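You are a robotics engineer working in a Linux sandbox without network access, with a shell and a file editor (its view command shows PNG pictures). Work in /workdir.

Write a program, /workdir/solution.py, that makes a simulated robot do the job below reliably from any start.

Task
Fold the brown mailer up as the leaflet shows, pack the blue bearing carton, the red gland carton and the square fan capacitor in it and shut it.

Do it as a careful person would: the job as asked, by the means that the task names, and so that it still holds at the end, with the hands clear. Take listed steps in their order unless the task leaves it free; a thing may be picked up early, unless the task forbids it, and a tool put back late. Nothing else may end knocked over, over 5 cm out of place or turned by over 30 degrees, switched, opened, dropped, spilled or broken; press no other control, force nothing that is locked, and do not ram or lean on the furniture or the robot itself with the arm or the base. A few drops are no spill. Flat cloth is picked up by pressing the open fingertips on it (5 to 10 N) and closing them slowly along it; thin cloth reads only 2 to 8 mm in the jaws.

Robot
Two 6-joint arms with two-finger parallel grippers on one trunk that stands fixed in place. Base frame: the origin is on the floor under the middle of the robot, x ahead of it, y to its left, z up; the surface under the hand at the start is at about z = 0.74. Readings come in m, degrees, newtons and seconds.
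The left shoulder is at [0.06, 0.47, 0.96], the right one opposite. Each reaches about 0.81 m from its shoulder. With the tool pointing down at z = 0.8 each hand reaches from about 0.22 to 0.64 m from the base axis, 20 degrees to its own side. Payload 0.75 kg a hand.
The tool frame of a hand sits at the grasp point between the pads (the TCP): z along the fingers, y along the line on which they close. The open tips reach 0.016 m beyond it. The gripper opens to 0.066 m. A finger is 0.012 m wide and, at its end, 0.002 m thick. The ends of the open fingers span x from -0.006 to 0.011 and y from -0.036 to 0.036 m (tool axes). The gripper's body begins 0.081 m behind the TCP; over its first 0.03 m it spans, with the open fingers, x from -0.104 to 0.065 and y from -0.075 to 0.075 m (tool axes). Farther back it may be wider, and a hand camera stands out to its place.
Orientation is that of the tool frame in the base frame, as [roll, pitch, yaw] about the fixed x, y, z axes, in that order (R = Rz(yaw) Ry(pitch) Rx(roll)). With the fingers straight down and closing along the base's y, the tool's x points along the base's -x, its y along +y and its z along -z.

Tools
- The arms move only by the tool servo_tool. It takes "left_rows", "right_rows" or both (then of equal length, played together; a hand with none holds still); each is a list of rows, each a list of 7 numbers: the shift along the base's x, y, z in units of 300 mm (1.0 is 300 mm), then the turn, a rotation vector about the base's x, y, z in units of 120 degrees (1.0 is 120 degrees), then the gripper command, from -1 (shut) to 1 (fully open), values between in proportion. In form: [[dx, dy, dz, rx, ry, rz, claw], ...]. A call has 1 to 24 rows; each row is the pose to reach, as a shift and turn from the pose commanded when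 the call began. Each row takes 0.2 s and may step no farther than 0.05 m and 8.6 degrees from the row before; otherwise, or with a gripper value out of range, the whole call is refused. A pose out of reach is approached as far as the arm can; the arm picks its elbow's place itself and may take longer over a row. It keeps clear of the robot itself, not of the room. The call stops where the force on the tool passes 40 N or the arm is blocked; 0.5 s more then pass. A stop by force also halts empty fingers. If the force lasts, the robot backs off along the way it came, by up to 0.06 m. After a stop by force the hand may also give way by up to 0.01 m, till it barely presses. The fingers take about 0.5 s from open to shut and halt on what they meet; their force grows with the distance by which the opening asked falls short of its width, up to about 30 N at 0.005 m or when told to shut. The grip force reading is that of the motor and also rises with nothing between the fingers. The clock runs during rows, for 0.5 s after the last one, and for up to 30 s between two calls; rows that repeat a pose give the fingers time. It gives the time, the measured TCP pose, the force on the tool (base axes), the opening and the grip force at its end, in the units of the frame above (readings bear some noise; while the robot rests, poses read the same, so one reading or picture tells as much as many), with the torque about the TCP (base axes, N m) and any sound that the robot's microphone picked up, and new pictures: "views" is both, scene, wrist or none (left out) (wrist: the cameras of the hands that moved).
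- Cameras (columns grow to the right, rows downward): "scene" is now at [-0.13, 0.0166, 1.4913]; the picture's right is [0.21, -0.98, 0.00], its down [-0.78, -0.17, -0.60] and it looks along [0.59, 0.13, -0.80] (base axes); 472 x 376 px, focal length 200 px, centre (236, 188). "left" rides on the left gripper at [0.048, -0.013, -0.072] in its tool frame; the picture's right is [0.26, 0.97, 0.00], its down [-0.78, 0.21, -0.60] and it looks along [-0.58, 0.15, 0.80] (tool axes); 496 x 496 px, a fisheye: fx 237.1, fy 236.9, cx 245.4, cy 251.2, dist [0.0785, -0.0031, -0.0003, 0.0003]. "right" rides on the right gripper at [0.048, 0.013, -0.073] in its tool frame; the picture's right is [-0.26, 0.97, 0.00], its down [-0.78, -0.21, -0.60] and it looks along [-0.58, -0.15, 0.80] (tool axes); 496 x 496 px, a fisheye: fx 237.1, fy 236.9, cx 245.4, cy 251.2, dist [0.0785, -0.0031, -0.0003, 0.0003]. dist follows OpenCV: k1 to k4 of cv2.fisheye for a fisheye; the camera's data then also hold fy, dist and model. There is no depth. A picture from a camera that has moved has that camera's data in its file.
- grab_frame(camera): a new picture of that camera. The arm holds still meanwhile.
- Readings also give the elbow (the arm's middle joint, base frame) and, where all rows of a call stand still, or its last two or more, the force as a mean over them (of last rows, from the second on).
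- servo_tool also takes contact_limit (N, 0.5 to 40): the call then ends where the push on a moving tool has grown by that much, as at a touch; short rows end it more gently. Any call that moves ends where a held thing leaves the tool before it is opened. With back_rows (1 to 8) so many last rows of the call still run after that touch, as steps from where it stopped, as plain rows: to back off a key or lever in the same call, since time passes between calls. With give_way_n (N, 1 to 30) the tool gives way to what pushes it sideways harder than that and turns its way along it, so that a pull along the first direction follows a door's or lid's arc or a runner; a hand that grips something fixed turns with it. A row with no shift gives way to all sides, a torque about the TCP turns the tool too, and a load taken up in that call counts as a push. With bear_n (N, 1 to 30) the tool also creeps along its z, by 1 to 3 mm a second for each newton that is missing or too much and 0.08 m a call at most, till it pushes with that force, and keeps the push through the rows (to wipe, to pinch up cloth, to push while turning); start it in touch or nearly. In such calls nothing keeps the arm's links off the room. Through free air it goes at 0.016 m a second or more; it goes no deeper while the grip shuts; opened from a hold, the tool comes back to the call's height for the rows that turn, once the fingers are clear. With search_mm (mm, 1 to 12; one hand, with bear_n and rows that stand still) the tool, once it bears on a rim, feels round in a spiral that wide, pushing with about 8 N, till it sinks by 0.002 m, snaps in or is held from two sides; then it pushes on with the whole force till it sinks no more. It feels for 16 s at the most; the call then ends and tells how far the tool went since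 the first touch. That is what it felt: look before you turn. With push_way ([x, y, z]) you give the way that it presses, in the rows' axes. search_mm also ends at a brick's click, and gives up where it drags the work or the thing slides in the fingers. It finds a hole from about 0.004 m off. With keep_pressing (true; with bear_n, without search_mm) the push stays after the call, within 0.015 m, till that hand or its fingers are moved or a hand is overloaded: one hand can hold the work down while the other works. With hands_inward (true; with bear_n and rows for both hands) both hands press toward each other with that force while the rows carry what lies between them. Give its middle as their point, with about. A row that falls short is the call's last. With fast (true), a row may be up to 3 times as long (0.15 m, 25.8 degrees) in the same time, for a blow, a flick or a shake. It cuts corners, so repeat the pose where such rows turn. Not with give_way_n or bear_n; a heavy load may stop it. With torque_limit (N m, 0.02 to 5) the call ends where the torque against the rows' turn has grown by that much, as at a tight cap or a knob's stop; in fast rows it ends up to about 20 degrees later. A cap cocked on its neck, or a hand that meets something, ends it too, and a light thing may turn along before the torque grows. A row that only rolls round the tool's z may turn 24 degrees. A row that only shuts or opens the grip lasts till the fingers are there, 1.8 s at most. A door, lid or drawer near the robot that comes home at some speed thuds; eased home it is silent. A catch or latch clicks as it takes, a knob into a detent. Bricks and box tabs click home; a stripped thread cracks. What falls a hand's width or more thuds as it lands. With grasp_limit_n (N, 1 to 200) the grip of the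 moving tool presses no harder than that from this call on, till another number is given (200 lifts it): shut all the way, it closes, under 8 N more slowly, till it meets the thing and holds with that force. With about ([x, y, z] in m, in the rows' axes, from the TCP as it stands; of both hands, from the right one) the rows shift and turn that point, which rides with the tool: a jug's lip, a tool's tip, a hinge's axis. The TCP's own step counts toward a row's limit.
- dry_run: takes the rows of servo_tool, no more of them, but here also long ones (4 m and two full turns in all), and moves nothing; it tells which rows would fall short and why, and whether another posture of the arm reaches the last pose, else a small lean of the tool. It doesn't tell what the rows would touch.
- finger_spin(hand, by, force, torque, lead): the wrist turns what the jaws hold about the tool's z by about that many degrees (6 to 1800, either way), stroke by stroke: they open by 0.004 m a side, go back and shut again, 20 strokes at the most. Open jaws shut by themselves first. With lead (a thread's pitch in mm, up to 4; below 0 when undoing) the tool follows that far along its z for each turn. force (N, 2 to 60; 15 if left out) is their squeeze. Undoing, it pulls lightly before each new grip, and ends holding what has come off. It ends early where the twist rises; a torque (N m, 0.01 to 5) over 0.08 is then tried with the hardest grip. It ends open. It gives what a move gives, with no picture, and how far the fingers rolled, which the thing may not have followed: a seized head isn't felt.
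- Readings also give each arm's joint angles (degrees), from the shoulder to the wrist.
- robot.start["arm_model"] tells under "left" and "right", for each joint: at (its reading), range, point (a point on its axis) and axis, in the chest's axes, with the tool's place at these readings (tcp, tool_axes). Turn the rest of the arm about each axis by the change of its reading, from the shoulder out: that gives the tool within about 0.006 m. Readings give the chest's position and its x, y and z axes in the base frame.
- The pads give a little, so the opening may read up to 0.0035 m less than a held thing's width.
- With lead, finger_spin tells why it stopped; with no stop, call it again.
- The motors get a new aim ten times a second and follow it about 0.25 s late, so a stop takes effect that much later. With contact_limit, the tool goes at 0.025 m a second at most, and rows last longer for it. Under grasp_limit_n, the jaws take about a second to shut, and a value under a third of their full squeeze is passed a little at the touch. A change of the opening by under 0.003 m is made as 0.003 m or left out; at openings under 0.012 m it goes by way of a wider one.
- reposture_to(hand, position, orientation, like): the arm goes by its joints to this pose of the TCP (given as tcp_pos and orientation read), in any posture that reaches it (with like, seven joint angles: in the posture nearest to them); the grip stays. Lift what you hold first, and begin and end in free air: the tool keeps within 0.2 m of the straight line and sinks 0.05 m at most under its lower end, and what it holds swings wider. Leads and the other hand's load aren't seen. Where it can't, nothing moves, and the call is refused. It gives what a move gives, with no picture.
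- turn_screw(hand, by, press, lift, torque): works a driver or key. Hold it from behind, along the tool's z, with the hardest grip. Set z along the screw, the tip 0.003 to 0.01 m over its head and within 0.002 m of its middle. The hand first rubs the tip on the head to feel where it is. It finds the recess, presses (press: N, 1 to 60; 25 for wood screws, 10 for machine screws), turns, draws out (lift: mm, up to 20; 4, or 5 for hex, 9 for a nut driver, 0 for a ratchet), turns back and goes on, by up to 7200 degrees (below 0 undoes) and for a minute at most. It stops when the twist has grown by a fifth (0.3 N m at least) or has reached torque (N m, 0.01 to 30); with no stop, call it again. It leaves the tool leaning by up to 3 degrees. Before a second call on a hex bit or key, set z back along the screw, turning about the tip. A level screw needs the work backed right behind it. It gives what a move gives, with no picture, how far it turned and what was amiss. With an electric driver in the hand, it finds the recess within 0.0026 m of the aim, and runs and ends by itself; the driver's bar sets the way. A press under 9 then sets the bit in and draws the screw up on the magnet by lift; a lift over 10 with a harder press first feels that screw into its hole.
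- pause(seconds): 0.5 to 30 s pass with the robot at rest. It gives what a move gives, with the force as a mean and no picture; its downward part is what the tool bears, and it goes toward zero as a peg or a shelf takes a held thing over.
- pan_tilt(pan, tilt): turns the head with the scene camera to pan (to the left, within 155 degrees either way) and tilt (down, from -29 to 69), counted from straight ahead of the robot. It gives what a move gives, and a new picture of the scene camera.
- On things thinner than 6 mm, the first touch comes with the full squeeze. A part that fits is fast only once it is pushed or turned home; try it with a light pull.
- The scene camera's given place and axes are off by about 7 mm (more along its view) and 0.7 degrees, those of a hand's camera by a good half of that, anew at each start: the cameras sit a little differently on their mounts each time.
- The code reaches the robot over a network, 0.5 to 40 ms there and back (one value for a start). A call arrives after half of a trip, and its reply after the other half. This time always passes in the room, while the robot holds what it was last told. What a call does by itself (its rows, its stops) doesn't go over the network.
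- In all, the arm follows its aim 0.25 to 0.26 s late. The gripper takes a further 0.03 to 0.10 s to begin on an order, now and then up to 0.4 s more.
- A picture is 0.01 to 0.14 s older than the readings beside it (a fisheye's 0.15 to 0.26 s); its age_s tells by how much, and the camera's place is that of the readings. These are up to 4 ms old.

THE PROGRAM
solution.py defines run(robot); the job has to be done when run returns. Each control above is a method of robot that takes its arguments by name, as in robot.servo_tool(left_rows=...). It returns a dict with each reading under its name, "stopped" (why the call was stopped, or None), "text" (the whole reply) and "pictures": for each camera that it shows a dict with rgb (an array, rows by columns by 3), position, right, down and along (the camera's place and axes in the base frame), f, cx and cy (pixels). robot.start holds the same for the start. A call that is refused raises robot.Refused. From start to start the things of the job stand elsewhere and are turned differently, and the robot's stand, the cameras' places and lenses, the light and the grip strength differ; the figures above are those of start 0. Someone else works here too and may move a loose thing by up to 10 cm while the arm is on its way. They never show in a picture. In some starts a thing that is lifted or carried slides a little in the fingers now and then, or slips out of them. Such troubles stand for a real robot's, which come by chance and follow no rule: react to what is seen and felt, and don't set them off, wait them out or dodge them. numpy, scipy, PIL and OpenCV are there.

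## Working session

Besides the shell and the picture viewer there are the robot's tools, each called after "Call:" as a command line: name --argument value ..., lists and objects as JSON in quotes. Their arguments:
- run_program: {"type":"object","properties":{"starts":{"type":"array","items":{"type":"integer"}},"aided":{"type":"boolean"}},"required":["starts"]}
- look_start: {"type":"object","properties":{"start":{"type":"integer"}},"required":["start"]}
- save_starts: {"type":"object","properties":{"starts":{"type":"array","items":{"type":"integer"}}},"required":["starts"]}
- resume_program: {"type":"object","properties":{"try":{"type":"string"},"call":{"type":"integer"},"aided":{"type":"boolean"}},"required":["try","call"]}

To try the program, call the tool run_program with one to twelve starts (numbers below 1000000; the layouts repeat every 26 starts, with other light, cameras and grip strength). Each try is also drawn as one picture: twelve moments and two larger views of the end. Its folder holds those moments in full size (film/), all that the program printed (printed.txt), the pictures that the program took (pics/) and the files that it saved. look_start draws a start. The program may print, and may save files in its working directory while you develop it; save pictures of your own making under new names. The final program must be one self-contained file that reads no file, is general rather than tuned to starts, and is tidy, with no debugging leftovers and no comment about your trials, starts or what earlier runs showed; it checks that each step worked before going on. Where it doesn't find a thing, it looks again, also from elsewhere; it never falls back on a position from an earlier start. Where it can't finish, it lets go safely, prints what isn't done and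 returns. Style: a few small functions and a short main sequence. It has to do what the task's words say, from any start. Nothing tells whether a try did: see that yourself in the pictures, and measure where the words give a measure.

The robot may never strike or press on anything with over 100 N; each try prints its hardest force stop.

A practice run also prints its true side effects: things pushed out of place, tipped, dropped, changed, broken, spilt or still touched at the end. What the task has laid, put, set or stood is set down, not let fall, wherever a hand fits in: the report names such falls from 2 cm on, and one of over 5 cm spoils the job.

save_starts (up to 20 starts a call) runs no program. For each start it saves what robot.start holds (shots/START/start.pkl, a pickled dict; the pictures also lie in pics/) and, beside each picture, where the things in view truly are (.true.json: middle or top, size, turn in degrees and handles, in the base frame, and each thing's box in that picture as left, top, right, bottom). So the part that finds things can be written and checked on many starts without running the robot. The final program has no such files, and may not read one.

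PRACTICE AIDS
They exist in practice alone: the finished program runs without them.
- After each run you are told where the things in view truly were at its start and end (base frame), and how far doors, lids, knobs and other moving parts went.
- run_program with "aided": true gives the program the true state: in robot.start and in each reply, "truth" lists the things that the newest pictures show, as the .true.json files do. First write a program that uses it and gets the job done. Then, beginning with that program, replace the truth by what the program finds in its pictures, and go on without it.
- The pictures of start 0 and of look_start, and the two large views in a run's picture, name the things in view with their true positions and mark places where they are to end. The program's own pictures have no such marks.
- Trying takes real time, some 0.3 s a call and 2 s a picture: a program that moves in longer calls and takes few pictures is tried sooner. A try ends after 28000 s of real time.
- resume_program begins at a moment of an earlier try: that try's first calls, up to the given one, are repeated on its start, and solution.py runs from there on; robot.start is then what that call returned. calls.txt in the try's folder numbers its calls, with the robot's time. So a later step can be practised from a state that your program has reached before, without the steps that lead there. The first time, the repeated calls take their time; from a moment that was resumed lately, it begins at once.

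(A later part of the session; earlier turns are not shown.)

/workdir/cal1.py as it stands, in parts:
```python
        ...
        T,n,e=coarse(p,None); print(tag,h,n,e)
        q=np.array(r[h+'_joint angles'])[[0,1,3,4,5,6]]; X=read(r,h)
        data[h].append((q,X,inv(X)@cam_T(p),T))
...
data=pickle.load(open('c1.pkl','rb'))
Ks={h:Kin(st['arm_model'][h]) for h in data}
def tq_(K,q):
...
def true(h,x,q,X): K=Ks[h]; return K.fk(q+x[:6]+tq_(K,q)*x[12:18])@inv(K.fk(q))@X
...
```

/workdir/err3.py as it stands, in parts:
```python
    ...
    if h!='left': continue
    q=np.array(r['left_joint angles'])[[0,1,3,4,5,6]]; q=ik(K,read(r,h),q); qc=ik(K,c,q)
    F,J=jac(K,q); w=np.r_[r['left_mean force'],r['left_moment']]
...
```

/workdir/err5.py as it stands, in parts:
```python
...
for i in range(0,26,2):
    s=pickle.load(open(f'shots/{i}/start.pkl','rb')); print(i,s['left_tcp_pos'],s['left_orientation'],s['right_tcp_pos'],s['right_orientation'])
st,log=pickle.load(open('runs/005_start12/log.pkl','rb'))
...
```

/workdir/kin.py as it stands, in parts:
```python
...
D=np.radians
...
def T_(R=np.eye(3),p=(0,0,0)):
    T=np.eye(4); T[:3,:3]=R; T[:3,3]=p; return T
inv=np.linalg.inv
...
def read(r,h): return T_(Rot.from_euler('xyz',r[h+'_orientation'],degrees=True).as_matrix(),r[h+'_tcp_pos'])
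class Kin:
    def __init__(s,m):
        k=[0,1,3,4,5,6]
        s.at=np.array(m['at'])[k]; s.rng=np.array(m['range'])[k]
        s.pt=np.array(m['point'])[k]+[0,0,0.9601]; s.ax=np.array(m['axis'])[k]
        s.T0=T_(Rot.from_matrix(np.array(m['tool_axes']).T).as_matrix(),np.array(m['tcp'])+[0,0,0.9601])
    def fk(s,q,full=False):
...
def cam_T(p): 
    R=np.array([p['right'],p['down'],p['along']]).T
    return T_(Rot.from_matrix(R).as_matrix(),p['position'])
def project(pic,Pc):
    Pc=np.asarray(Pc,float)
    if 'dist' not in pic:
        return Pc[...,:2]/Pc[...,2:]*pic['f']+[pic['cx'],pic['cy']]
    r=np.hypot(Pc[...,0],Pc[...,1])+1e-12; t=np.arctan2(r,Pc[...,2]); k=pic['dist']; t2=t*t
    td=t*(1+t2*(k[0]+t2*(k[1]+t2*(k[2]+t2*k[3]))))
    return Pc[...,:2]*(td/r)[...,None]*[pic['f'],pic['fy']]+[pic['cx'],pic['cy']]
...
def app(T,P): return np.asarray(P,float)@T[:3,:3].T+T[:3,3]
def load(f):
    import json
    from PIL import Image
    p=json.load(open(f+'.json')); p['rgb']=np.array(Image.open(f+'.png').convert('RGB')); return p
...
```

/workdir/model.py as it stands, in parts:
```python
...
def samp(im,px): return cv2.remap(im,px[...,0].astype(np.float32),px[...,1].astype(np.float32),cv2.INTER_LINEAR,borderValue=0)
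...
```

View /workdir/v/a.png

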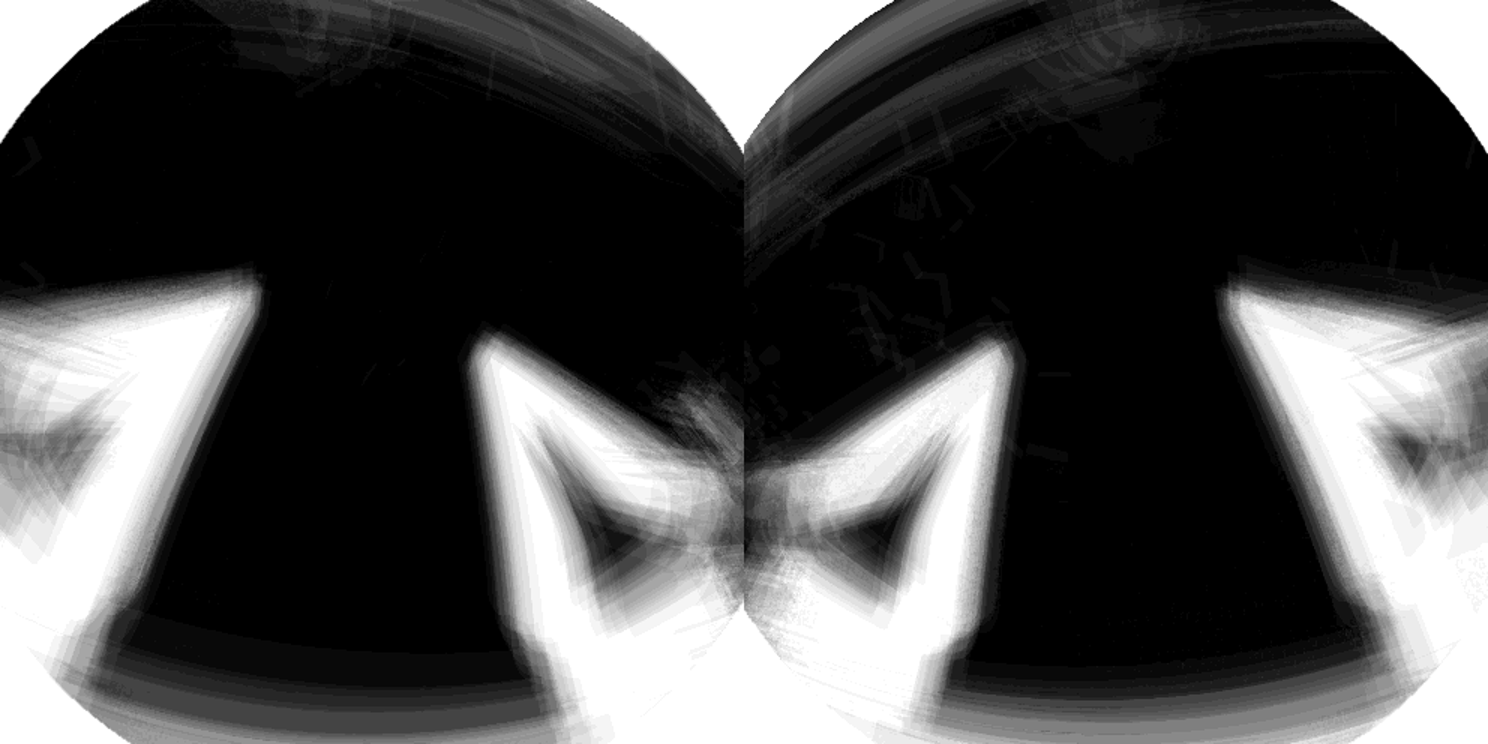

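```bash
cd /workdir; cat > fing.py <<'E'
from model import *
import pickle
from PIL import Image
np.set_printoptions(suppress=True,precision=2,linewidth=200)
def X6(x): return T_(Rot.from_rotvec(D(x[:3])).as_matrix(),x[3:]/1000)
groups=[]; Es={'left':[],'right':[]}
for i in range(26):
    s=pickle.load(open(f'shots/{i}/start.pkl','rb'))
    for h in Es:
        Es[h].append(inv(read(s,h))@cam_T(s['pictures'][h])); groups.append((h,i,[(s['pictures'][h],s[h+'_width'])]))
st,log=pickle.load(open('runs/005_start12/log.pkl','rb'))
for h,i,l in groups:
    if i==12: l+=[(r['pictures'][h],r[h+'_width']) for t,c,r in log if t=='grip' and r['pictures']][:4]
E0={h:T_(Rot.from_matrix([e[:3,:3] for e in Es[h]]).mean().as_matrix(),np.mean([e[:3,3] for e in Es[h]],0)) for h in Es}
for h in E0: print(h,E0[h][:3,3]*1000,Rot.from_matrix(E0[h][:3,:3]).as_rotvec(degrees=True))
# g: xa,xb,ytip,ztip, xb2,yb2, xa2,ya2, ya
g=np.array([7.,-3,0,16,-20,4,22,17,1])
def lines(g,w):
    L=[]
    for s in (1,-1):
        f=lambda x,y,z:np.array([x,s*(y+w*500),z])/1000
        L+=[(f(g[0],g[2],g[3]),f(g[1],g[2],g[3]),np.linspace(.25,.75,5)),(f(g[1],g[2],g[3]),f(g[4],g[5],-45),np.linspace(.08,.9,14)),(f(g[0],g[2]+g[8],g[3]),f(g[6],g[7],-25),np.linspace(.08,.8,14))]
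    return L
def pts(g,w):
    L=lines(g,w); return np.vstack([a+t[:,None]*(b-a) for a,b,t in L]),np.vstack([np.tile(b-a,(len(t),1)) for a,b,t in L])
def meas(p,w,C,g,rng):
    P,Tn=pts(g,w); a=project(p,app(inv(C),P)); t=project(p,app(inv(C),P+Tn*.01))-a; n=t[:,::-1]*[1,-1]; n/=np.linalg.norm(n,axis=1)[:,None]
    ins=np.array([[2,s*(w*500+4),0] for s in (1,-1) for _ in range(33)])/1000
    n*=np.sign(((a-project(p,app(inv(C),ins)))*n).sum(1))[:,None]
    o=np.arange(-rng-2,rng+2.01,.25); im=cv2.GaussianBlur(p['rgb'][...,1].astype(np.float32),(0,0),.6)
    s=samp(im,a[:,None]+o[:,None]*n[:,None]); gr=(s[:,8:]-s[:,:-8])*(s[:,:-8]<85); i=gr[:,2:-2].argmax(1)+2; k=np.arange(len(a))
    y0,y1,y2=gr[k,i-2],gr[k,i],gr[k,i+2]; off=o[i+4]+np.clip(.25*(y0-y2)/(y0-2*y1+y2-1e-6),-.5,.5)
    return a+off[:,None]*n,n,y1>15
X=np.zeros((len(groups),6))
for it,rng in enumerate((16,10,6,4,3)):
    obs=[[meas(p,w,E0[h]@X6(X[k]),g,rng) for p,w in l] for k,(h,i,l) in enumerate(groups)]
    def rk(k,x,g):
        h,i,l=groups[k]; C=inv(E0[h]@X6(x))
        return np.r_[np.concatenate([((project(p,app(C,pts(g,w)[0]))-o)*n).sum(1)*ok for (p,w),(o,n,ok) in zip(l,obs[k])]),x/[.4,.4,.4,2.5,2.5,4]*.4]
    def res(z):
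        return np.concatenate([rk(k,z[9+6*k:15+6*k],z[:9]) for k in range(len(groups))])
    from scipy.sparse import lil_matrix
    ns=[len(rk(k,X[k],g)) for k in range(len(groups))]; S=lil_matrix((sum(ns),9+X.size)); S[:,:9]=1; c=0
    for k,n in enumerate(ns): S[c:c+n,9+6*k:15+6*k]=1; c+=n
    from scipy.optimize._numdiff import approx_derivative, group_columns
    z=np.r_[g,X.ravel()]; gr=group_columns(S)
    for _ in range(5):
        r=res(z); J=approx_derivative(res,z,method='2-point',abs_step=1e-4,sparsity=(S,gr)).toarray(); w=1/(1+(r/max(.5,rng/5))**2)
        z=z-np.linalg.solve(J.T@(J*w[:,None])+1e-3*np.eye(len(z)),J.T@(r*w))
    g=z[:9];X=z[9:].reshape(-1,6); print(g,np.median(abs(r)),X.mean(0),X.std(0))
print(X[[0,1,24,25]])
ims=[]
for k in (0,1,24,25,30,31):
    h,i,l=groups[k]; p,w=l[0]; im=p['rgb'].copy()
    for a in project(p,app(inv(E0[h]@X6(X[k])),pts(g,w)[0])): im[int(a[1]+.5),int(a[0]+.5)]=(255,0,0)
    ims.append(im[140:460])
Image.fromarray(np.vstack([np.hstack(ims[:3]),np.hstack(ims[3:])])).save('v/a.png')
E
time python3 fing.py
```

```text
left [ 48.27 -12.8  -73.18] [-31.15 -23.99  72.44]
right [ 48.26  12.78 -72.83] [-25.68 -33.38 100.8 ]
[  7.9   -2.49   0.03  17.51 -24.51   6.02  16.85  19.82  -0.16] 0.18966491797478777 [-0.04 -0.05  0.02 -0.18 -0.88  2.37] [0.39 1.01 0.44 1.45 2.11 4.82]
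[  8.05  -1.77  -0.01  15.4  -23.5    6.05  16.15  19.55   2.35] 0.1075161980289975 [-0.04  0.11 -0.03 -0.48 -0.1   0.25] [0.26 0.38 0.32 2.03 2.37 4.99]
[  8.08  -1.73  -0.02  15.33 -23.3    5.96  16.24  19.4    2.11] 0.10461505666507108 [-0.03  0.1  -0.02 -0.47 -0.07  0.18] [0.24 0.34 0.32 2.06 2.36 4.99]
[  8.05  -1.76  -0.01  15.43 -23.42   5.99  16.19  19.54   2.08] 0.10110579933143768 [-0.03  0.11 -0.02 -0.47 -0.1   0.28] [0.24 0.34 0.33 2.05 2.37 4.99]
[  8.    -1.81  -0.02  15.51 -23.48   6.    16.17  19.56   2.1 ] 0.0979918605225465 [-0.03  0.11 -0.02 -0.47 -0.11  0.37] [0.24 0.34 0.33 2.05 2.37 4.99]
[[-0.05  0.19 -0.11 -0.04 -1.63  8.01]
 [ 0.07 -0.17 -0.13  4.65 -2.4   2.15]
 [-0.08  0.09 -0.07 -3.85  0.85  6.01]
 [-0.1  -0.4  -0.22 -2.84  3.53  5.82]]
real	0m5.405s
user	0m8.059s
sys	0m0.210s
```

```bash
cd /workdir; cat > carve.py <<'E'
from cal1 import *
x=np.load('c1.npy')
g=np.mgrid[-120:80:2,-90:91:2,-200:24:2].astype(np.float32); P=g.reshape(3,-1).T/1000; out=[]
for tag in ('shape','shape2'):
  keep=np.zeros(len(P))
  for t,c,r in log:
    if t!=tag: continue
    Xs={h:true(h,x[18*k:18*k+18],np.array(r[h+'_joint angles'])[[0,1,3,4,5,6]],read(r,h)) for k,h in enumerate(('left','right'))}
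    p=r['pictures']['right']; C=Xs['right']@inv(read(r,'right'))@cam_T(p)@X6(x[24:30])
    px=project(p,app(inv(C)@Xs['left'],P)).round().astype(int); ok=((px>=0)&(px<496)).all(1); px=np.clip(px,0,495)
    keep+=ok&(p['rgb'].max(2)>125)[px[:,1],px[:,0]]
  V=(keep<1).reshape(g.shape[1:])
  for ax,(a0,n) in ((1,(-120,100)),(0,(-90,91))):
    im=cv2.resize((255-np.minimum(V.sum(ax),12)*14-60*V.any(ax)).T.astype(np.uint8),None,fx=7,fy=7,interpolation=cv2.INTER_NEAREST); im=cv2.cvtColor(im,cv2.COLOR_GRAY2RGB)
    for z in range(-200,24,20): y=int((z+201)*3.5); cv2.line(im,(0,y),(800,y),(0,0,255)); cv2.putText(im,str(z),(0,y),0,.45,(255,0,0))
    for a in range(-100,100,20): y=int((a-a0+1)*3.5); cv2.line(im,(y,0),(y,800),(0,0,255)); cv2.putText(im,str(a),(y,780),0,.45,(255,0,0))
    out.append(im)
Image.fromarray(np.vstack([np.hstack(out[:2]),np.hstack(out[2:])])).save('v/a.png')
E
python3 carve.py
```

```text
(no output)
```

View /workdir/v/a.png

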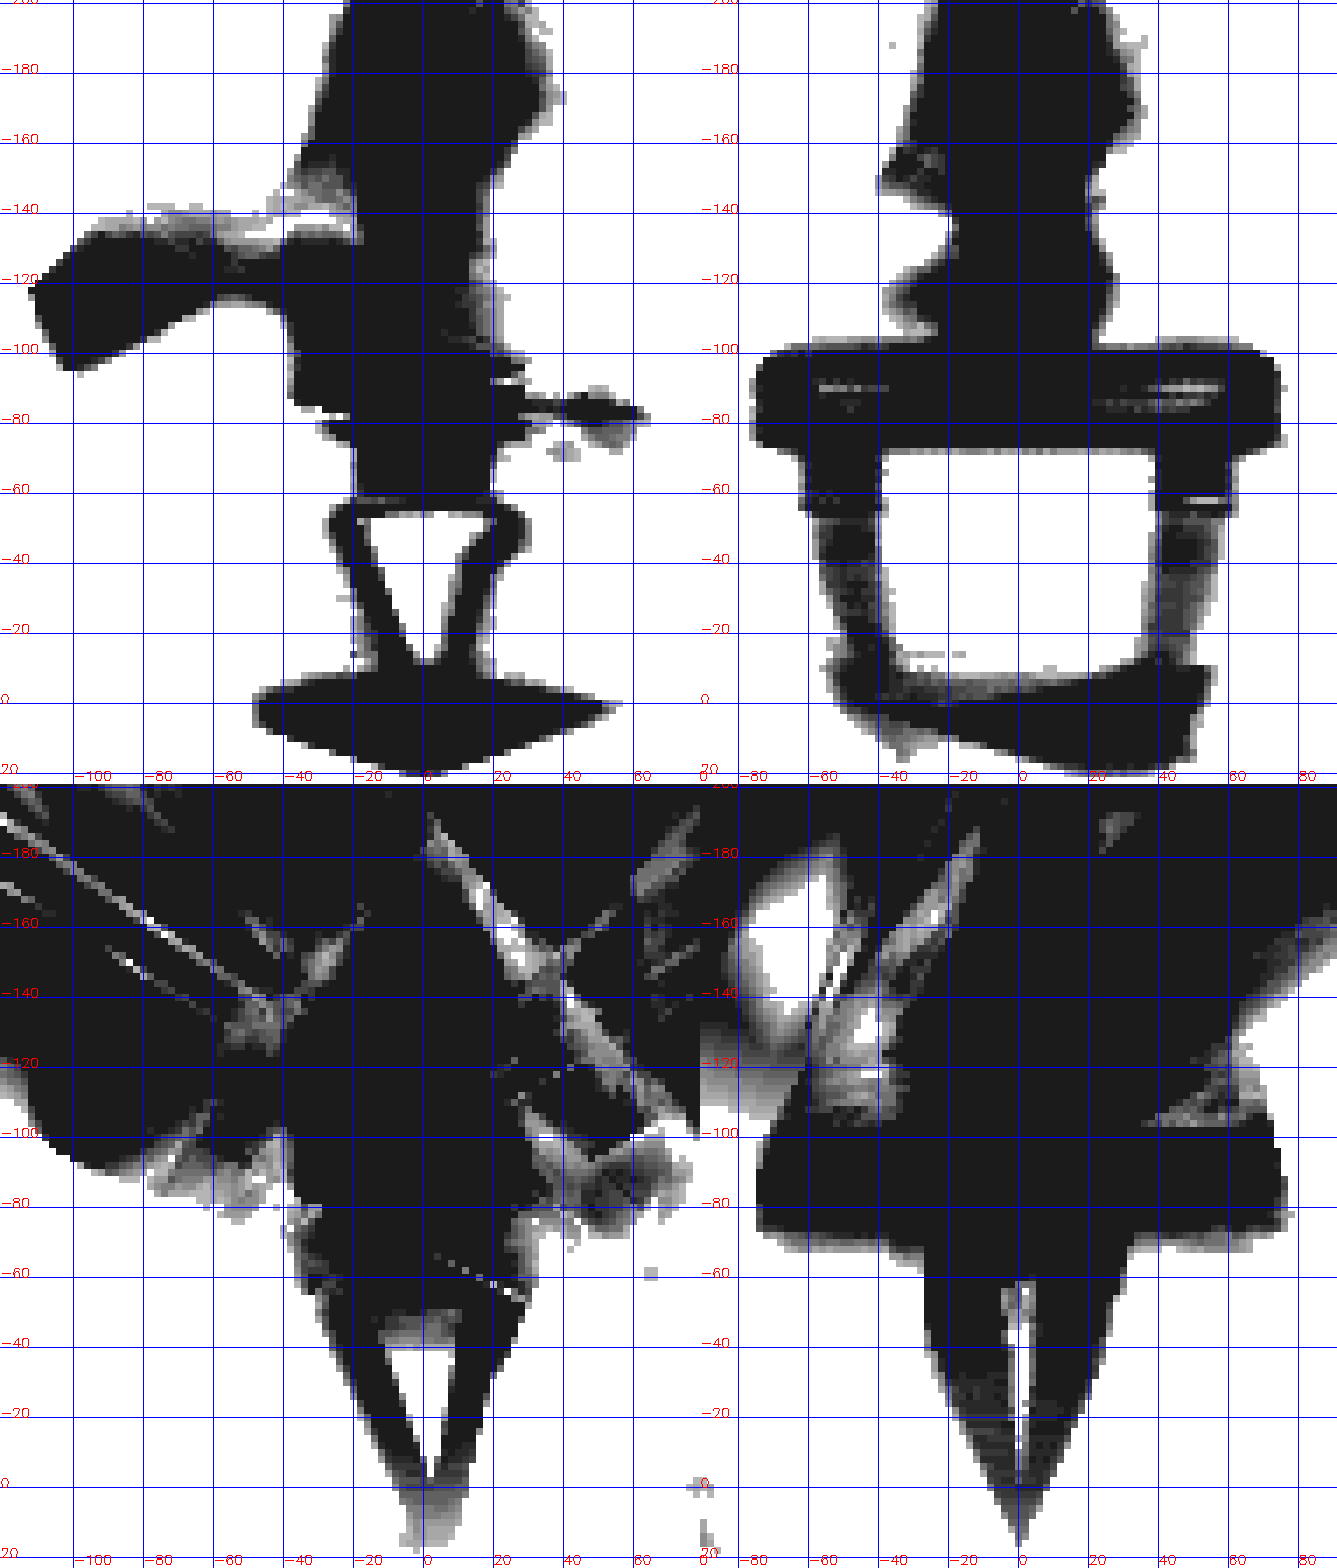

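```bash
cd /workdir
cat > lib.py <<'E'
import numpy as np
import cv2
from scipy.optimize import least_squares
from scipy.spatial.transform import Rotation

inv = np.linalg.inv
norm = np.linalg.norm
HANDS = ('left', 'right')
SIDE = {'left': 1, 'right': -1}
TABLE = 740.0
CARD = 3.0

# ---------------------------------------------------------------- rigid motions (mm, degrees)

def turn(vector):
    return cv2.Rodrigues(np.radians(np.asarray(vector, float)))[0]

def turn_of(R):
    return Rotation.from_matrix(R[:3, :3]).as_rotvec(degrees=True)

def pose(R=np.eye(3), p=(0, 0, 0)):
    T = np.eye(4)
    T[:3, :3], T[:3, 3] = R, p
    return T

def nudge(x):
    return pose(turn(x[:3]), x[3:])

def about(point, vector):
    R = turn(vector)
    return pose(R, point - R @ point)

def apply(T, points):
    return np.asarray(points, float) @ T[:3, :3].T + T[:3, 3]

def unit(v):
    v = np.asarray(v, float)
    return v / (norm(v, axis=-1, keepdims=True) + 1e-12)

def planar(x, y, yaw):
    return pose(turn([0, 0, yaw]), [x, y, TABLE])

def yaw_of(T):
    return np.degrees(np.arctan2(T[1, 0], T[0, 0]))

def blend(A, B, s, point=np.zeros(3)):
    R = turn(turn_of(B[:3, :3] @ A[:3, :3].T) * s) @ A[:3, :3]
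    return pose(R, (1 - s) * apply(A, point) + s * apply(B, point) - R @ point)

# ---------------------------------------------------------------- cameras

def project(pic, P):
    if 'dist' not in pic:
        return P[..., :2] / np.maximum(P[..., 2:], 1) * pic['f'] + [pic['cx'], pic['cy']]
    r = np.hypot(P[..., 0], P[..., 1]) + 1e-9
    t = np.arctan2(r, P[..., 2])
    bent = t * np.polyval([*pic['dist'][::-1], 1], t * t)
    return P[..., :2] * (bent / r)[..., None] * [pic['f'], pic['fy']] + [pic['cx'], pic['cy']]

def stated_camera(pic):
    R = Rotation.from_matrix(np.array([pic['right'], pic['down'], pic['along']]).T).as_matrix()
    return pose(R, np.array(pic['position']) * 1000)

def sample(image, px):
    px = px.astype(np.float32)
    return cv2.remap(image, px[..., 0], px[..., 1], cv2.INTER_LINEAR)

def edge_normals(pic, T, P, tangent, outward):
    at = project(pic, apply(T, P))
    n = unit(project(pic, apply(T, P + tangent)) - at)[:, ::-1] * [1, -1]
    return at, n * np.sign(((project(pic, apply(T, P + outward)) - at) * n).sum(1))[:, None]

def find_steps(image, at, n, reach, gate=None):
    """Where the image falls most steeply along each normal: the places and the heights of the steps."""
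    o = np.arange(-reach - 1.5, reach + 1.51, .25)
    line = at[:, None] + o[:, None] * n[:, None]
    s = sample(image, line)
    fall = s[:, :-8] - s[:, 8:]
    if gate is not None:
        fall = fall * gate(line[:, :-8], line[:, 8:])
    i, k = fall[:, 2:-2].argmax(1) + 2, np.arange(len(at))
    a, b, c = fall[k, i - 2], fall[k, i], fall[k, i + 2]
    off = o[i + 4] + np.clip(.25 * (a - c) / (a - 2 * b + c - 1e-6), -.5, .5)
    return at + off[:, None] * n, np.where(abs(off) < reach - .1, b, 0)

# ---------------------------------------------------------------- the mailer

def both_v(half):
    return half + [(u, -v) for u, v in half[::-1]]

def both_u(half):
    return half + [(-u, v) for u, v in half[::-1]]

def blank():
    """Each panel: parent, a point of its crease, the crease's axis, outline (u to the lid, v to the left)."""
    ear = [(59.5, 95), (59.5, 143), (64, 147.3), (101.5, 147.3), (115.5, 123), (118, 95)]
    wing = [(122.5, 87), (123.5, 97), (128, 107), (139.5, 120), (153, 131), (169, 141), (204, 141), (223, 87)]
    panels = {
        'base': (None, None, None, both_v([(56.5, 98.2), (-56.5, 98.2)])),
        'back': ('base', (56.5, 0), (0, -1), both_v([(56.5, 95), (119.5, 95)])),
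        'front': ('base', (-56.5, 0), (0, 1), both_v([(-56.5, 95), (-119.5, 95), (-119.5, 10), (-112.5, 7)])),
        'lid': ('back', (119.5, 0), (0, -1), both_v([(119.5, 87.3), (229.5, 87.3)])),
        'tuck': ('lid', (229.5, 0), (0, -1), both_v([(229.5, 82.7), (268, 82.8), (277, 79.8), (283.3, 73), (286.3, 62)]))}
    for hand, s in SIDE.items():
        for name, parent, v, outline in (
                ('back ear', 'back', 95, ear), ('front ear', 'front', 95, [(-u, v) for u, v in ear]),
                ('wing', 'lid', 87, wing), ('outer', 'base', 98.2, both_u([(58, 98.2), (58, 161.3)])),
                ('top', hand + ' outer', 161.3, both_u([(54.2, 161.3), (54, 168.2)])),
                ('inner', hand + ' top', 168.2, both_u([(54, 168.2), (50.7, 229.7)]))):
            panels[hand + ' ' + name] = (parent, (0, s * v), (s, 0), [(u, s * v) for u, v in outline])
    return panels

PANELS = blank()
OUTLINES = {name: np.array(p[3], np.float32) for name, p in PANELS.items()}

def panel_frames(angles):
    frames = {'base': np.eye(4)}
    for name, (parent, point, axis, _) in list(PANELS.items())[1:]:
        frames[name] = frames[parent] @ about(np.r_[point, CARD / 2], np.r_[axis, 0] * angles.get(name, 0))
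    return frames

def within(outline, p):
    return cv2.pointPolygonTest(outline, (float(p[0]), float(p[1])), False) >= 0

def rim(name, step=4):
    """Points along a panel's outline with their outward normals."""
    q, out = OUTLINES[name], []
    for a, b in zip(q, np.roll(q, -1, 0)):
        n, count = unit([b[1] - a[1], a[0] - b[0]]), int(norm(b - a) / step)
        n *= -1 if within(q, (a + b) / 2 + n * .3) else 1
        out += [[*(a + (b - a) * (k + .5) / count), CARD, *n, 0] for k in range(count)]
    return np.array(out)

FLAT_RIM = np.array([r for name in PANELS for r in rim(name)
                     if not any(within(q, r[:2] + r[3:5] * d) for q in OUTLINES.values() for d in (1, 3, 6))])

def top_view(pic, camera, centre, size, step, z=TABLE + CARD):
    g = np.arange(-size, size + step / 2, step)
    X, Y = np.meshgrid(centre[0] + g, centre[1] + g, indexing='ij')
    P = np.stack([X, Y, np.full_like(X, z)], -1)
    return sample(pic['rgb'].astype(np.float32), project(pic, apply(inv(camera), P))), P

def search_flat(pic, camera, centre, size, yaws, step=4.):
    """The flat blank's place on the table by its outline against the green top."""
    rgb, P = top_view(pic, camera, centre, size + 320, step)
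    tan = np.clip((rgb[..., 0] - rgb[..., 1]) / (rgb.sum(2) + 30) * 25 + .3, -1, 1) * (rgb.max(2) > 70)
    half, best = int(320 / step), (-np.inf,)
    for yaw in yaws:
        shape = np.zeros((2 * half + 1,) * 2, np.float32)
        for q in OUTLINES.values():
            px = (q @ turn([0, 0, yaw])[:2, :2].T / step + half)[:, ::-1]
            cv2.fillPoly(shape, [np.round(px * 16).astype(np.int32)], 1, shift=4)
        shape -= cv2.GaussianBlur(shape, (0, 0), 20 / step)
        score = cv2.matchTemplate(tan.astype(np.float32), shape, cv2.TM_CCORR) / abs(shape).sum()
        i, j = np.unravel_index(score.argmax(), score.shape)
        if score[i, j] > best[0]:
            best = score[i, j], planar(*P[i + half, j + half, :2], yaw)
    return best[1], best[0]

def fit_flat(pic, T, reaches=(12, 6, 3, 2), spread=(4, 20)):
    """The flat blank in the camera's frame, from a guess T; with the fit's information matrix and its points."""
    rgb, guess = pic['rgb'].astype(np.float32), T
    red = cv2.GaussianBlur(rgb[..., 0] - .5 * rgb[..., 1], (0, 0), .6)
    lit = cv2.erode((cv2.GaussianBlur(rgb.max(2), (0, 0), 1) > 66).astype(np.float32), np.ones((3, 3)))
    N = FLAT_RIM[:, 3:]
    for reach in reaches:
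        P = FLAT_RIM[:, :3].copy()
        P[((inv(T)[:3, 3] - P) * N).sum(1) > 0, 2] = 0
        at, n = edge_normals(pic, T, P, np.cross(N, [0, 0, 1]), N)
        seen, height = find_steps(red, at, n, reach)
        ok = (height > 12) & (sample(lit, (seen + n * 3)[None])[0] > .9)
        def misfit(x):
            U = nudge(x) @ T
            off = U @ inv(guess)
            return np.r_[((project(pic, apply(U, P[ok])) - seen[ok]) * n[ok]).sum(1),
                         turn_of(off) / spread[0] * .3, off[:3, 3] / spread[1] * .3]
        fit = least_squares(misfit, np.zeros(6), loss='cauchy', f_scale=max(.4, reach / 5), diff_step=None)
        T = nudge(fit.x) @ T
    return T, fit.jac.T @ fit.jac, int((abs(fit.fun[:-6]) < .6).sum())

# ---------------------------------------------------------------- the arms

TIP = np.array([3., 0, 16])
OPEN = 66.
DEAD_BAND = np.array([.2, 1.1, .45, .25, .25, .25])
JOINTS = [0, 1, 3, 4, 5, 6]

def finger_edges(width):
    """Points on the outline of both fingers as the hand's camera sees it, with tangents and outward ways."""
    out = []
    for s in (1, -1):
        a, b, inner, heel, outer, core = (np.array([x, s * (y + width / 2), z]) for x, y, z in (
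            (8, 0, 16), (-1.8, 0, 16), (-23.5, 6, -44.5), (8, 2.1, 16), (16.2, 19.6, -24.5), (2, 4, 0)))
        for p, q, steps in ((a, b, np.linspace(.25, .75, 5)), (b, inner, np.linspace(.08, .9, 14)), (heel, outer, np.linspace(.08, .8, 14))):
            out += [[p + t * (q - p), unit(q - p), (p + t * (q - p) - core) * .1] for t in steps]
    return np.array(out).transpose(1, 0, 2)

class Arm:
    def __init__(self, name, start):
        self.name, self.side = name, SIDE[name]
        model, chest = start['arm_model'][name], np.array(start['chest position'])
        self.zero, self.limits = np.array(model['at'])[JOINTS], np.array(model['range'])[JOINTS]
        self.points, self.axes = (np.array(model['point'])[JOINTS] + chest) * 1000, unit(np.array(model['axis'])[JOINTS])
        self.tool = pose(Rotation.from_matrix(np.array(model['tool_axes']).T).as_matrix(), (model['tcp'] + chest) * 1000)
        self.offsets, self.bias, self.grip = np.zeros(6), np.zeros(6), OPEN
        self.read(start)
        self.mount = inv(self.reading) @ stated_camera(start['pictures'][name])
        self.mount[:3, 3] = 48.3, -12.8 * self.side, -73
        self.command, self.aim, self.trail = self.reading, self.q, np.zeros(6)

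    def forward(self, q, jacobian=False):
        T, points, axes = np.eye(4), [], []
        for point, axis, angle in zip(self.points, self.axes, q - self.zero):
            points.append(apply(T, point))
            axes.append(T[:3, :3] @ axis)
            T = T @ about(point, axis * angle)
        T = T @ self.tool
        if jacobian:
            return T, np.vstack([np.transpose(axes), np.radians(np.cross(axes, T[:3, 3] - points).T)])
        return T

    def inverse(self, X, q):
        weights = np.array([3, 3, 3, 1, 1, 1])
        for _ in range(25):
            T, J = self.forward(q, True)
            e, J = np.r_[turn_of(X[:3, :3] @ T[:3, :3].T), X[:3, 3] - T[:3, 3]] * weights, J * weights[:, None]
            if abs(e).max() < .01:
                break
            step = np.linalg.solve(J.T @ J + .01 * np.eye(6), J.T @ e)
            q = np.clip(q + step * min(1, 15 / abs(step).max()), *self.limits.T)
        return q

    def read(self, reply):
        R = Rotation.from_euler('xyz', reply[self.name + '_orientation'], degrees=True).as_matrix()
        self.reading = pose(R, np.array(reply[self.name + '_tcp_pos']) * 1000)
        self.q = self.inverse(self.reading, np.array(reply[self.name + '_joint angles'])[JOINTS])
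        self.width = reply[self.name + '_width'] * 1000

    @property
    def pose(self):
        return self.forward(self.q + self.offsets)

    @property
    def target(self):
        return self.forward(self.aim + self.offsets)

    def fit_mount(self, shots):
        """Find how the camera sits on the hand from the fingers' outline in its pictures."""
        x = np.zeros(6)
        for reach in (16, 8, 4, 2):
            found = []
            for pic, width in shots:
                green = cv2.GaussianBlur(pic['rgb'][..., 1].astype(np.float32), (0, 0), .6)
                P, tangent, outward = finger_edges(width)
                at, n = edge_normals(pic, inv(self.mount @ nudge(x)), P, tangent, outward)
                seen, height = find_steps(-green, at, n, reach, lambda a, b: sample(green, a) < 85)
                found.append((pic, P[height > 15], seen[height > 15], n[height > 15]))
            def misfit(x):
                T = inv(self.mount @ nudge(x))
                return np.concatenate([((project(pic, apply(T, P)) - seen) * n).sum(1) for pic, P, seen, n in found] + [x / [1, 1, 1, 6, 6, 12]])
            x = least_squares(misfit, x, loss='cauchy', f_scale=max(.4, reach / 5)).x
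        self.mount = self.mount @ nudge(x)
        return x

def tool(at, along, across, point=TIP):
    """The hand's pose with its `point` at `at`, the fingers pointing `along` and closing `across`."""
    z = unit(along)
    y = unit(across - z * (z @ across))
    R = np.array([np.cross(y, z), y, z]).T
    return pose(R, at - R @ point)

def hand_at(at, yaw, lean=0, roll=0, point=TIP):
    """Fingers down, leaning by `lean` toward the heading `yaw`, and rolled about themselves."""
    R = turn([0, 0, yaw]) @ turn([0, -lean, 0]) @ np.diag([-1., 1, -1]) @ turn([0, 0, roll])
    return pose(R, at - R @ point)

class Cell:
    def __init__(self, robot):
        self.robot, self.reply = robot, robot.start
        self.arms = {name: Arm(name, robot.start) for name in HANDS}
        self.box, self.scene_fix, self.views, self.angles = None, np.eye(4), [], {}

    def take(self, reply):
        self.reply = reply
        for arm in self.arms.values():
            arm.read(reply)

    def jump(self, name, X):
        arm = self.arms[name]
        arm.aim = arm.inverse(X, arm.q + arm.offsets) - arm.offsets
        arm.command = arm.forward(arm.aim)
        self.take(self.robot.reposture_to(hand=name, position=list(arm.command[:3, 3] / 1000),
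                  orientation=list(Rotation.from_matrix(arm.command[:3, :3]).as_euler('xyz', degrees=True)), like=list(np.insert(arm.aim, 2, 0))))

    def move(self, speed=150, hold=2, **paths):
        """Lead the fingertips through poses; a pose may come paired with the opening to reach there."""
        paths = {name: [p if isinstance(p, tuple) else (p, None) for p in (path if isinstance(path, list) else [path])] for name, path in paths.items()}
        last = {name: (self.arms[name].target, self.arms[name].grip) for name in paths}
        steps = {name: [] for name in paths}
        for k in range(max(map(len, paths.values()))):
            legs = {}
            for name, path in paths.items():
                X, grip = path[min(k, len(path) - 1)]
                legs[name] = last[name], (last[name][0] if X is None else X, last[name][1] if grip is None else grip)
                last[name] = legs[name][1]
            count = int(max(max(norm(apply(A, TIP) - apply(B, TIP)) / speed / .2, norm(turn_of(B @ inv(A))) / 6, abs(g - h) / 25) for (A, g), (B, h) in legs.values()) + .999) or 1
            for name, ((A, g), (B, h)) in legs.items():
                steps[name] += [(blend(A, B, s, TIP), g + s * (h - g)) for s in np.arange(1, count + 1) / count]
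        self.play({name: self.commands(self.arms[name], s, hold) for name, s in steps.items()})

    def commands(self, arm, steps, hold):
        """Poses to command so that the joints, which trail by their friction, pass through the steps."""
        out = []
        for X, grip in steps:
            q = arm.inverse(X, arm.aim + arm.offsets) - arm.offsets
            arm.trail = np.clip(arm.trail + (q - arm.aim) * 10, -1, 1)
            arm.aim, arm.grip = q, grip
            out.append((arm.forward(q + arm.trail * DEAD_BAND + arm.bias), grip))
        return out + out[-1:] * hold

    def play(self, commands):
        while commands:
            rows = {}
            for name, todo in commands.items():
                arm = self.arms[name]
                rows[name + '_rows'] = [[*(X[:3, 3] - arm.command[:3, 3]) / 300, *turn_of(X @ inv(arm.command)) / 120, float(np.clip(grip / OPEN * 2 - 1, -1, 1))] for X, grip in todo[:24]]
            self.take(self.robot.servo_tool(**rows))
            for name, todo in commands.items():
                self.arms[name].command = todo[:24][-1][0]
            odd = [l for l in self.reply['text'].split('\n') if 'reach' in l or 'stop' in l or 'sound' in l or 'hear' in l]
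            if odd or self.reply['stopped']:
                print('   !!', self.reply['t'], self.reply['stopped'], odd)
            commands = {name: todo[24:] for name, todo in commands.items() if todo[24:]}

    def grab(self, name):
        return self.robot.grab_frame(camera=name)['pictures'][name]

    def camera(self, name, pic):
        if name == 'scene':
            return stated_camera(pic) @ self.scene_fix
        return self.arms[name].pose @ self.arms[name].mount

    def survey(self, stations):
        """Look at the flat blank from several stations and fit the joints' zero errors to what is seen."""
        for k, (at, yaw, lean, roll) in enumerate(stations):
            self.move(**{name: hand_at([at[0] + self.box[0, 3], s * at[1] + self.box[1, 3], TABLE + at[2]], s * yaw, lean, s * roll) for name, s in SIDE.items()})
            pics = {name: self.grab(name) for name in HANDS}
            for name, pic in pics.items():
                arm = self.arms[name]
                if not any(v[0] == name for v in self.views):
                    print('mount', arm.fit_mount([(pic, arm.width)]))
                camera = self.camera(name, pic)
                guess, score = search_flat(pic, camera, self.box[:2, 3], 40, yaw_of(self.box) + np.arange(-10, 11, 2))
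                T, information, count = fit_flat(pic, inv(camera) @ guess)
                print(name, round(score, 2), count)
                if count > 70:
                    self.views.append((name, arm.q, T, information))
        self.adjust()

    def adjust(self):
        start = np.r_[self.arms['left'].offsets, self.arms['right'].offsets, self.box[:2, 3], yaw_of(self.box)]
        slack = np.diag(np.square([.12, .12, .12, .6, .6, .6]))
        def misfit(x):
            out = [x[:12] / np.tile([1, 1, 1, 2, 2, 4], 2)]
            for name, q, T, information in self.views:
                arm = self.arms[name]
                off = inv(arm.forward(q + (x[:6] if name == 'left' else x[6:12])) @ arm.mount) @ planar(*x[12:]) @ inv(T)
                out.append(np.linalg.cholesky(inv(inv(information) * .3 + slack)).T @ np.r_[turn_of(off), off[:3, 3]])
            return np.concatenate(out)
        fit = least_squares(misfit, start, loss='soft_l1', f_scale=2)
        x = fit.x
        self.arms['left'].offsets, self.arms['right'].offsets, self.box = x[:6], x[6:12], planar(*x[12:])
        print('adjust', x, np.std(fit.fun[12:]))
E
cat > dev.py <<'E'
import pickle, glob, os, numpy as np
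from lib import *
np.set_printoptions(suppress=True,precision=1,linewidth=200)
class Rec:
    """wraps the robot: counts calls, keeps a log"""
    def __init__(s,robot,n=0): s._r=robot; s.n=n; s.start=robot.start; s.Refused=robot.Refused; s.log=[]; s.truth=None
    def __getattr__(s,k):
        f=getattr(s._r,k)
        def g(**a):
            r=f(**a); s.n+=1
            if r.get('truth'): s.truth=r['truth']
            return r
        return g
def key(r): return (round(r['t'],1),tuple(r['left_joint angles']),tuple(r['right_joint angles']))
def mark(c,name):
    rob=c.robot; c.take(rob.pause(seconds=.5)); c.robot=None
    pickle.dump((key(c.reply),rob.n,c),open(f'ck_{name}.pkl','wb')); c.robot=rob
    print('MARK',name,'call',rob.n,'t',c.reply['t'])
def begin(robot):
    if robot.start['t']<0.01: return Cell(Rec(robot)),None
    for f in sorted(glob.glob('/workdir/runs/*/ck_*.pkl'),reverse=True):
        k,n,c=pickle.load(open(f,'rb'))
        if abs(k[0]-robot.start['t'])<.25 and np.allclose(k[1]+k[2],key(robot.start)[1]+key(robot.start)[2],atol=.25):
            c.robot=Rec(robot,n); print('resumed',f); return c,os.path.basename(f)[3:-4]
    raise Exception('no checkpoint',key(robot.start))
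SH={'brown mailer ':'','left ':'L','right ':'R',' wall':'',' ear':'E','lid wing':'wing',' flap':'','wall ':''}
def truth(c):
    out={}
    for t in c.robot.truth or []:
        n=t['name']
        if 'now' in t:
            for a,b in SH.items(): n=n.replace(a,b)
            out[n]=t['now']
        elif n=='brown mailer': out['box']=(t['centre'],t['yaw']+90,t['tilt'])
    return out
def tipof(c,h): return apply(inv(c.box)@c.arms[h].pose,TIP)
def snap(c,tag,cams=('scene',)):
    T={}; pics={}
    for cam in cams:
        pic=c.grab(cam); T.update(truth(c)); pics[cam]=(pic,c.camera(cam,pic))
    c.nsnap=getattr(c,'nsnap',0)+1
    pickle.dump((pics,c.box,{h:(a.pose,a.width) for h,a in c.arms.items()},T,dict(c.angles)),open(f'snap_{c.nsnap:03d}_{tag}.pkl','wb'))
    print(tag,'L',tipof(c,'left'),round(c.arms['left'].width,1),'R',tipof(c,'right'),round(c.arms['right'].width,1),' '.join(f'{k}={v}' for k,v in T.items() if k=='box' or abs(v)>1))
    return T
E
cat > solution.py <<'E'
import sys; sys.path.insert(0,'/workdir')
from dev import *
def run(robot):
    c,at=begin(robot)
    pic=robot.start['pictures']['scene']
    c.box,sc=search_flat(pic,stated_camera(pic),[330,30],220,np.arange(-50,51,3)); print(c.box[:3,3],yaw_of(c.box),sc)
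    for h,s in SIDE.items(): c.jump(h,hand_at([c.box[0,3]+40,c.box[1,3]+s*160,TABLE+170],-40*s,-10))
    c.survey([([50,150,160],-30,-15,0),([-10,150,105],-60,0,0),([100,170,100],-100,0,0),([10,140,80],-70,35,0),([70,150,80],-10,-15,0),([40,130,80],-80,30,-60)])
    mark(c,'cal')
    rng=np.random.default_rng(0); log=[]
    for i in range(60):
        tg={}
        for h,s in SIDE.items():
            if i%4==0: tg[h]=hand_at([350+rng.uniform(-70,120),s*rng.uniform(110,230),TABLE+rng.uniform(50,150)],-s*rng.uniform(40,100),rng.uniform(0,45),s*rng.uniform(-90,30))
            else: tg[h]=pose(p=rng.normal(size=3)*[2,6,15][i%4-1]*[1,1,.5])@c.arms[h].target
        c.move(speed=150 if i%4==0 else 40,**tg)
        log.append({h:(a.aim,a.q,a.trail,a.command,a.reading,apply(a.pose,TIP)-apply(a.target,TIP)) for h,a in c.arms.items()})
    pickle.dump((c.arms,log),open('lag.pkl','wb'))
    c.move(**{h:c.box@hand_at([130,s*190,50],-70*s,20) for h,s in SIDE.items()})
    c.move(**{h:(None,0) for h in HANDS})
    for z in (20,10,5,2,0,-2,-5,-10,-15,-20,-10,0,5,20):
        c.move(speed=30,**{h:c.box@hand_at([130,s*190,z],-70*s,20) for h,s in SIDE.items()})
        print(z,*[(h,tipof(c,h),c.reply.get(h+'_mean force')) for h in HANDS])
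E
```

```text
(no output)
```

Call:
run_program --starts '[12]' --aided true

```text
start 12: the program ran to its end; ended at 139 s after 98 calls; force stops 3, the hardest at 40 N; side effects: none; picture: runs/006_start12/film.png
truly, at the start (base frame, m): brown mailer middle [0.346, -0.017, 0.741], turned -84.0 degrees; blue bearing carton middle [0.673, 0.179, 0.748], turned -92.0 degrees; brown mailer inside top [0.35, -0.017, 0.743], turned -84.0 degrees; red gland carton middle [0.477, 0.211, 0.749], turned 100.0 degrees; square fan capacitor middle [0.595, -0.32, 0.748], turned 16.0 degrees; brown mailer right outer wall middle [0.358, -0.146, 0.741], turned to -0.0 degrees (shut 90.0, open 0.0); brown mailer right front ear middle [0.271, -0.145, 0.741], turned to -0.0 degrees (shut 90.0, open 0.0); brown mailer right wall top middle [0.362, -0.181, 0.741], turned to 0.0 degrees (shut 90.0, open 0.0); brown mailer right inner wall middle [0.365, -0.215, 0.741], turned to 0.0 degrees (shut 90.0, open 0.0); brown mailer right back ear middle [0.443, -0.128, 0.741], turned to 0.0 degrees (shut 90.0, open 0.0); brown mailer front wall middle [0.258, -0.026, 0.741], turned to -0.0 degrees (shut 90.0, open 0.0); brown mailer back wall middle [0.433, -0.009, 0.741], turned to -0.0 degrees (shut 90.0, open 0.0); brown mailer left outer wall middle [0.333, 0.112, 0.741], turned to -0.0 degrees (shut 90.0, open 0.0); brown mailer left wall top middle [0.33, 0.147, 0.741], turned to 0.0 degrees (shut 90.0, open 0.0); brown mailer left inner wall middle [0.326, 0.181, 0.741], turned to 0.0 degrees (shut 90.0, open 0.0); brown mailer right lid wing middle [0.53, -0.11, 0.741], turned to 0.0 degrees (shut 90.0, open 0.0)
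truly, at the end (base frame, m): brown mailer middle [0.347, -0.017, 0.742], turned -85.0 degrees; blue bearing carton middle [0.673, 0.179, 0.748], turned -92.0 degrees; brown mailer inside top [0.351, -0.017, 0.743], turned -85.0 degrees; red gland carton middle [0.534, 0.193, 0.749], turned 152.0 degrees; square fan capacitor middle [0.595, -0.32, 0.748], turned 16.0 degrees; brown mailer left lid wing middle [0.511, 0.108, 0.742], turned to 0.0 degrees (shut 90.0, open 0.0); brown mailer lid middle [0.521, -0.002, 0.742], turned to -0.0 degrees (shut 90.0, open 0.0); brown mailer tuck flap middle [0.603, 0.006, 0.742], turned to 0.1 degrees (shut 90.0, open 0.0); brown mailer right back ear middle [0.444, -0.129, 0.742], turned to 0.0 degrees (shut 90.0, open 0.0); brown mailer left back ear middle [0.423, 0.11, 0.742], turned to 0.0 degrees (shut 90.0, open 0.0); brown mailer right lid wing middle [0.531, -0.112, 0.742], turned to 0.0 degrees (shut 90.0, open 0.0); brown mailer back wall middle [0.435, -0.009, 0.742], turned to -0.0 degrees (shut 90.0, open 0.0); brown mailer right inner wall middle [0.365, -0.215, 0.742], turned to -0.0 degrees (shut 90.0, open 0.0); brown mailer right wall top middle [0.362, -0.181, 0.742], turned to -0.0 degrees (shut 90.0, open 0.0); brown mailer right outer wall middle [0.359, -0.147, 0.742], turned to 0.0 degrees (shut 90.0, open 0.0); brown mailer left outer wall middle [0.336, 0.112, 0.742], turned to 0.0 degrees (shut 90.0, open 0.0)
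truly, parts that move: brown mailer right outer wall turns from 90 (shut) to 0 (open) degrees: -0 at the start, -0 to -0 on the way, 0 at the end; brown mailer right front ear turns from 90 (shut) to 0 (open) degrees: -0 at the start, -0 to -0 on the way, -0 at the end; brown mailer right wall top turns from 90 (shut) to 0 (open) degrees: 0 at the start, 0 to 0 on the way, -0 at the end; brown mailer right inner wall turns from 90 (shut) to 0 (open) degrees: 0 at the start, 0 to 0 on the way, -0 at the end; brown mailer right back ear turns from 90 (shut) to 0 (open) degrees: 0 at the start, 0 to 0 on the way, 0 at the end; brown mailer front wall turns from 90 (shut) to 0 (open) degrees: -0 at the start, -0 to -0 on the way, -0 at the end; brown mailer back wall turns from 90 (shut) to 0 (open) degrees: -0 at the start, -0 to -0 on the way, -0 at the end; brown mailer left outer wall turns from 90 (shut) to 0 (open) degrees: -0 at the start, -0 to -0 on the way, 0 at the end
ardest at 40 N', 'stopped in row 3 (right hand): the force on the tool passed its limit at 40 N (the readings are from after the stop); the commanded pose is now the measured one']
2 ('left', array([195.9,  75.3,   8.8]), [-5.93, 6.46, 5.56]) ('right', array([ 131.3, -217.2,    2.9]), [-28.0, -11.75, 26.47])
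   !! 128.0 None ['stops so far: 2, the hardest at 40 N']
0 ('left', array([195.9,  75.4,   8.8]), [-3.84, 4.74, 1.3]) ('right', array([ 131.9, -217.6,    2.8]), [-9.42, -2.72, 2.63])
   !! 129.1 None ['stops so far: 2, the hardest at 40 N']
-2 ('left', array([196.9,  75.3,   9.9]), [-6.49, 7.44, 3.73]) ('right', array([ 132.8, -217.7,    3.1]), [-15.37, -5.43, 3.75])
   !! 130.3 None ['stops so far: 2, the hardest at 40 N']
-5 ('left', array([198.1,  74.2,  11. ]), [-8.91, 10.07, 5.81]) ('right', array([ 134.1, -217.3,    2. ]), [-16.61, -6.25, 4.66])
   !! 131.4 None ['stops so far: 2, the hardest at 40 N']
-10 ('left', array([199.4,  73.1,   7.5]), [-10.38, 10.82, 7.12]) ('right', array([ 134.8, -217.4,    1.8]), [-14.85, -6.73, 9.84])
   !! 132.6 None ['stops so far: 2, the hardest at 40 N']
-15 ('left', array([201.5,  70.8,   6.3]), [-9.36, 9.08, 7.99]) ('right', array([ 135.2, -217.5,    1.5]), [-15.2, -7.18, 14.88])
   !! 133.7 stopped in row 3 (right hand): the force on the tool passed its limit at 40 N (the readings are from after the stop); the commanded pose is now the measured one ['stops so far: 3, the hardest at 40 N', 'stopped in row 3 (right hand): the force on the tool passed its limit at 40 N (the readings are from after the stop); the commanded pose is now the measured one']
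-20 ('left', array([202.3,  70.3,   5.7]), [-6.62, 6.35, 10.3]) ('right', array([ 135.1, -217.5,    1.5]), [-25.63, -12.95, 22.0])
   !! 135.0 None ['stops so far: 3, the hardest at 40 N']
-10 ('left', array([201.3,  72.5,  13.8]), [11.65, -11.88, -10.3]) ('right', array([ 134. , -217.6,   13.2]), [17.96, 7.37, -7.09])
   !! 136.4 None ['stops so far: 3, the hardest at 40 N']
0 ('left', array([199.6,  72.1,  22.4]), [8.04, -8.69, -9.11]) ('right', array([ 133.6, -217.8,   22.8]), [15.54, 6.3, -6.87])
   !! 137.5 None ['stops so far: 3, the hardest at 40 N']
5 ('left', array([199.5,  71.9,  27.4]), [8.54, -9.1, -9.1]) ('right', array([ 133. , -218.2,   26.3]), [8.59, 4.0, -6.92])
   !! 139.1 None ['stops so far: 3, the hardest at 40 N']
20 ('left', array([199.8,  72. ,  43.4]), [10.06, -9.91, -8.52]) ('right', array([ 132.6, -218.1,   40.9]), [5.66, 2.24, -6.85])
```

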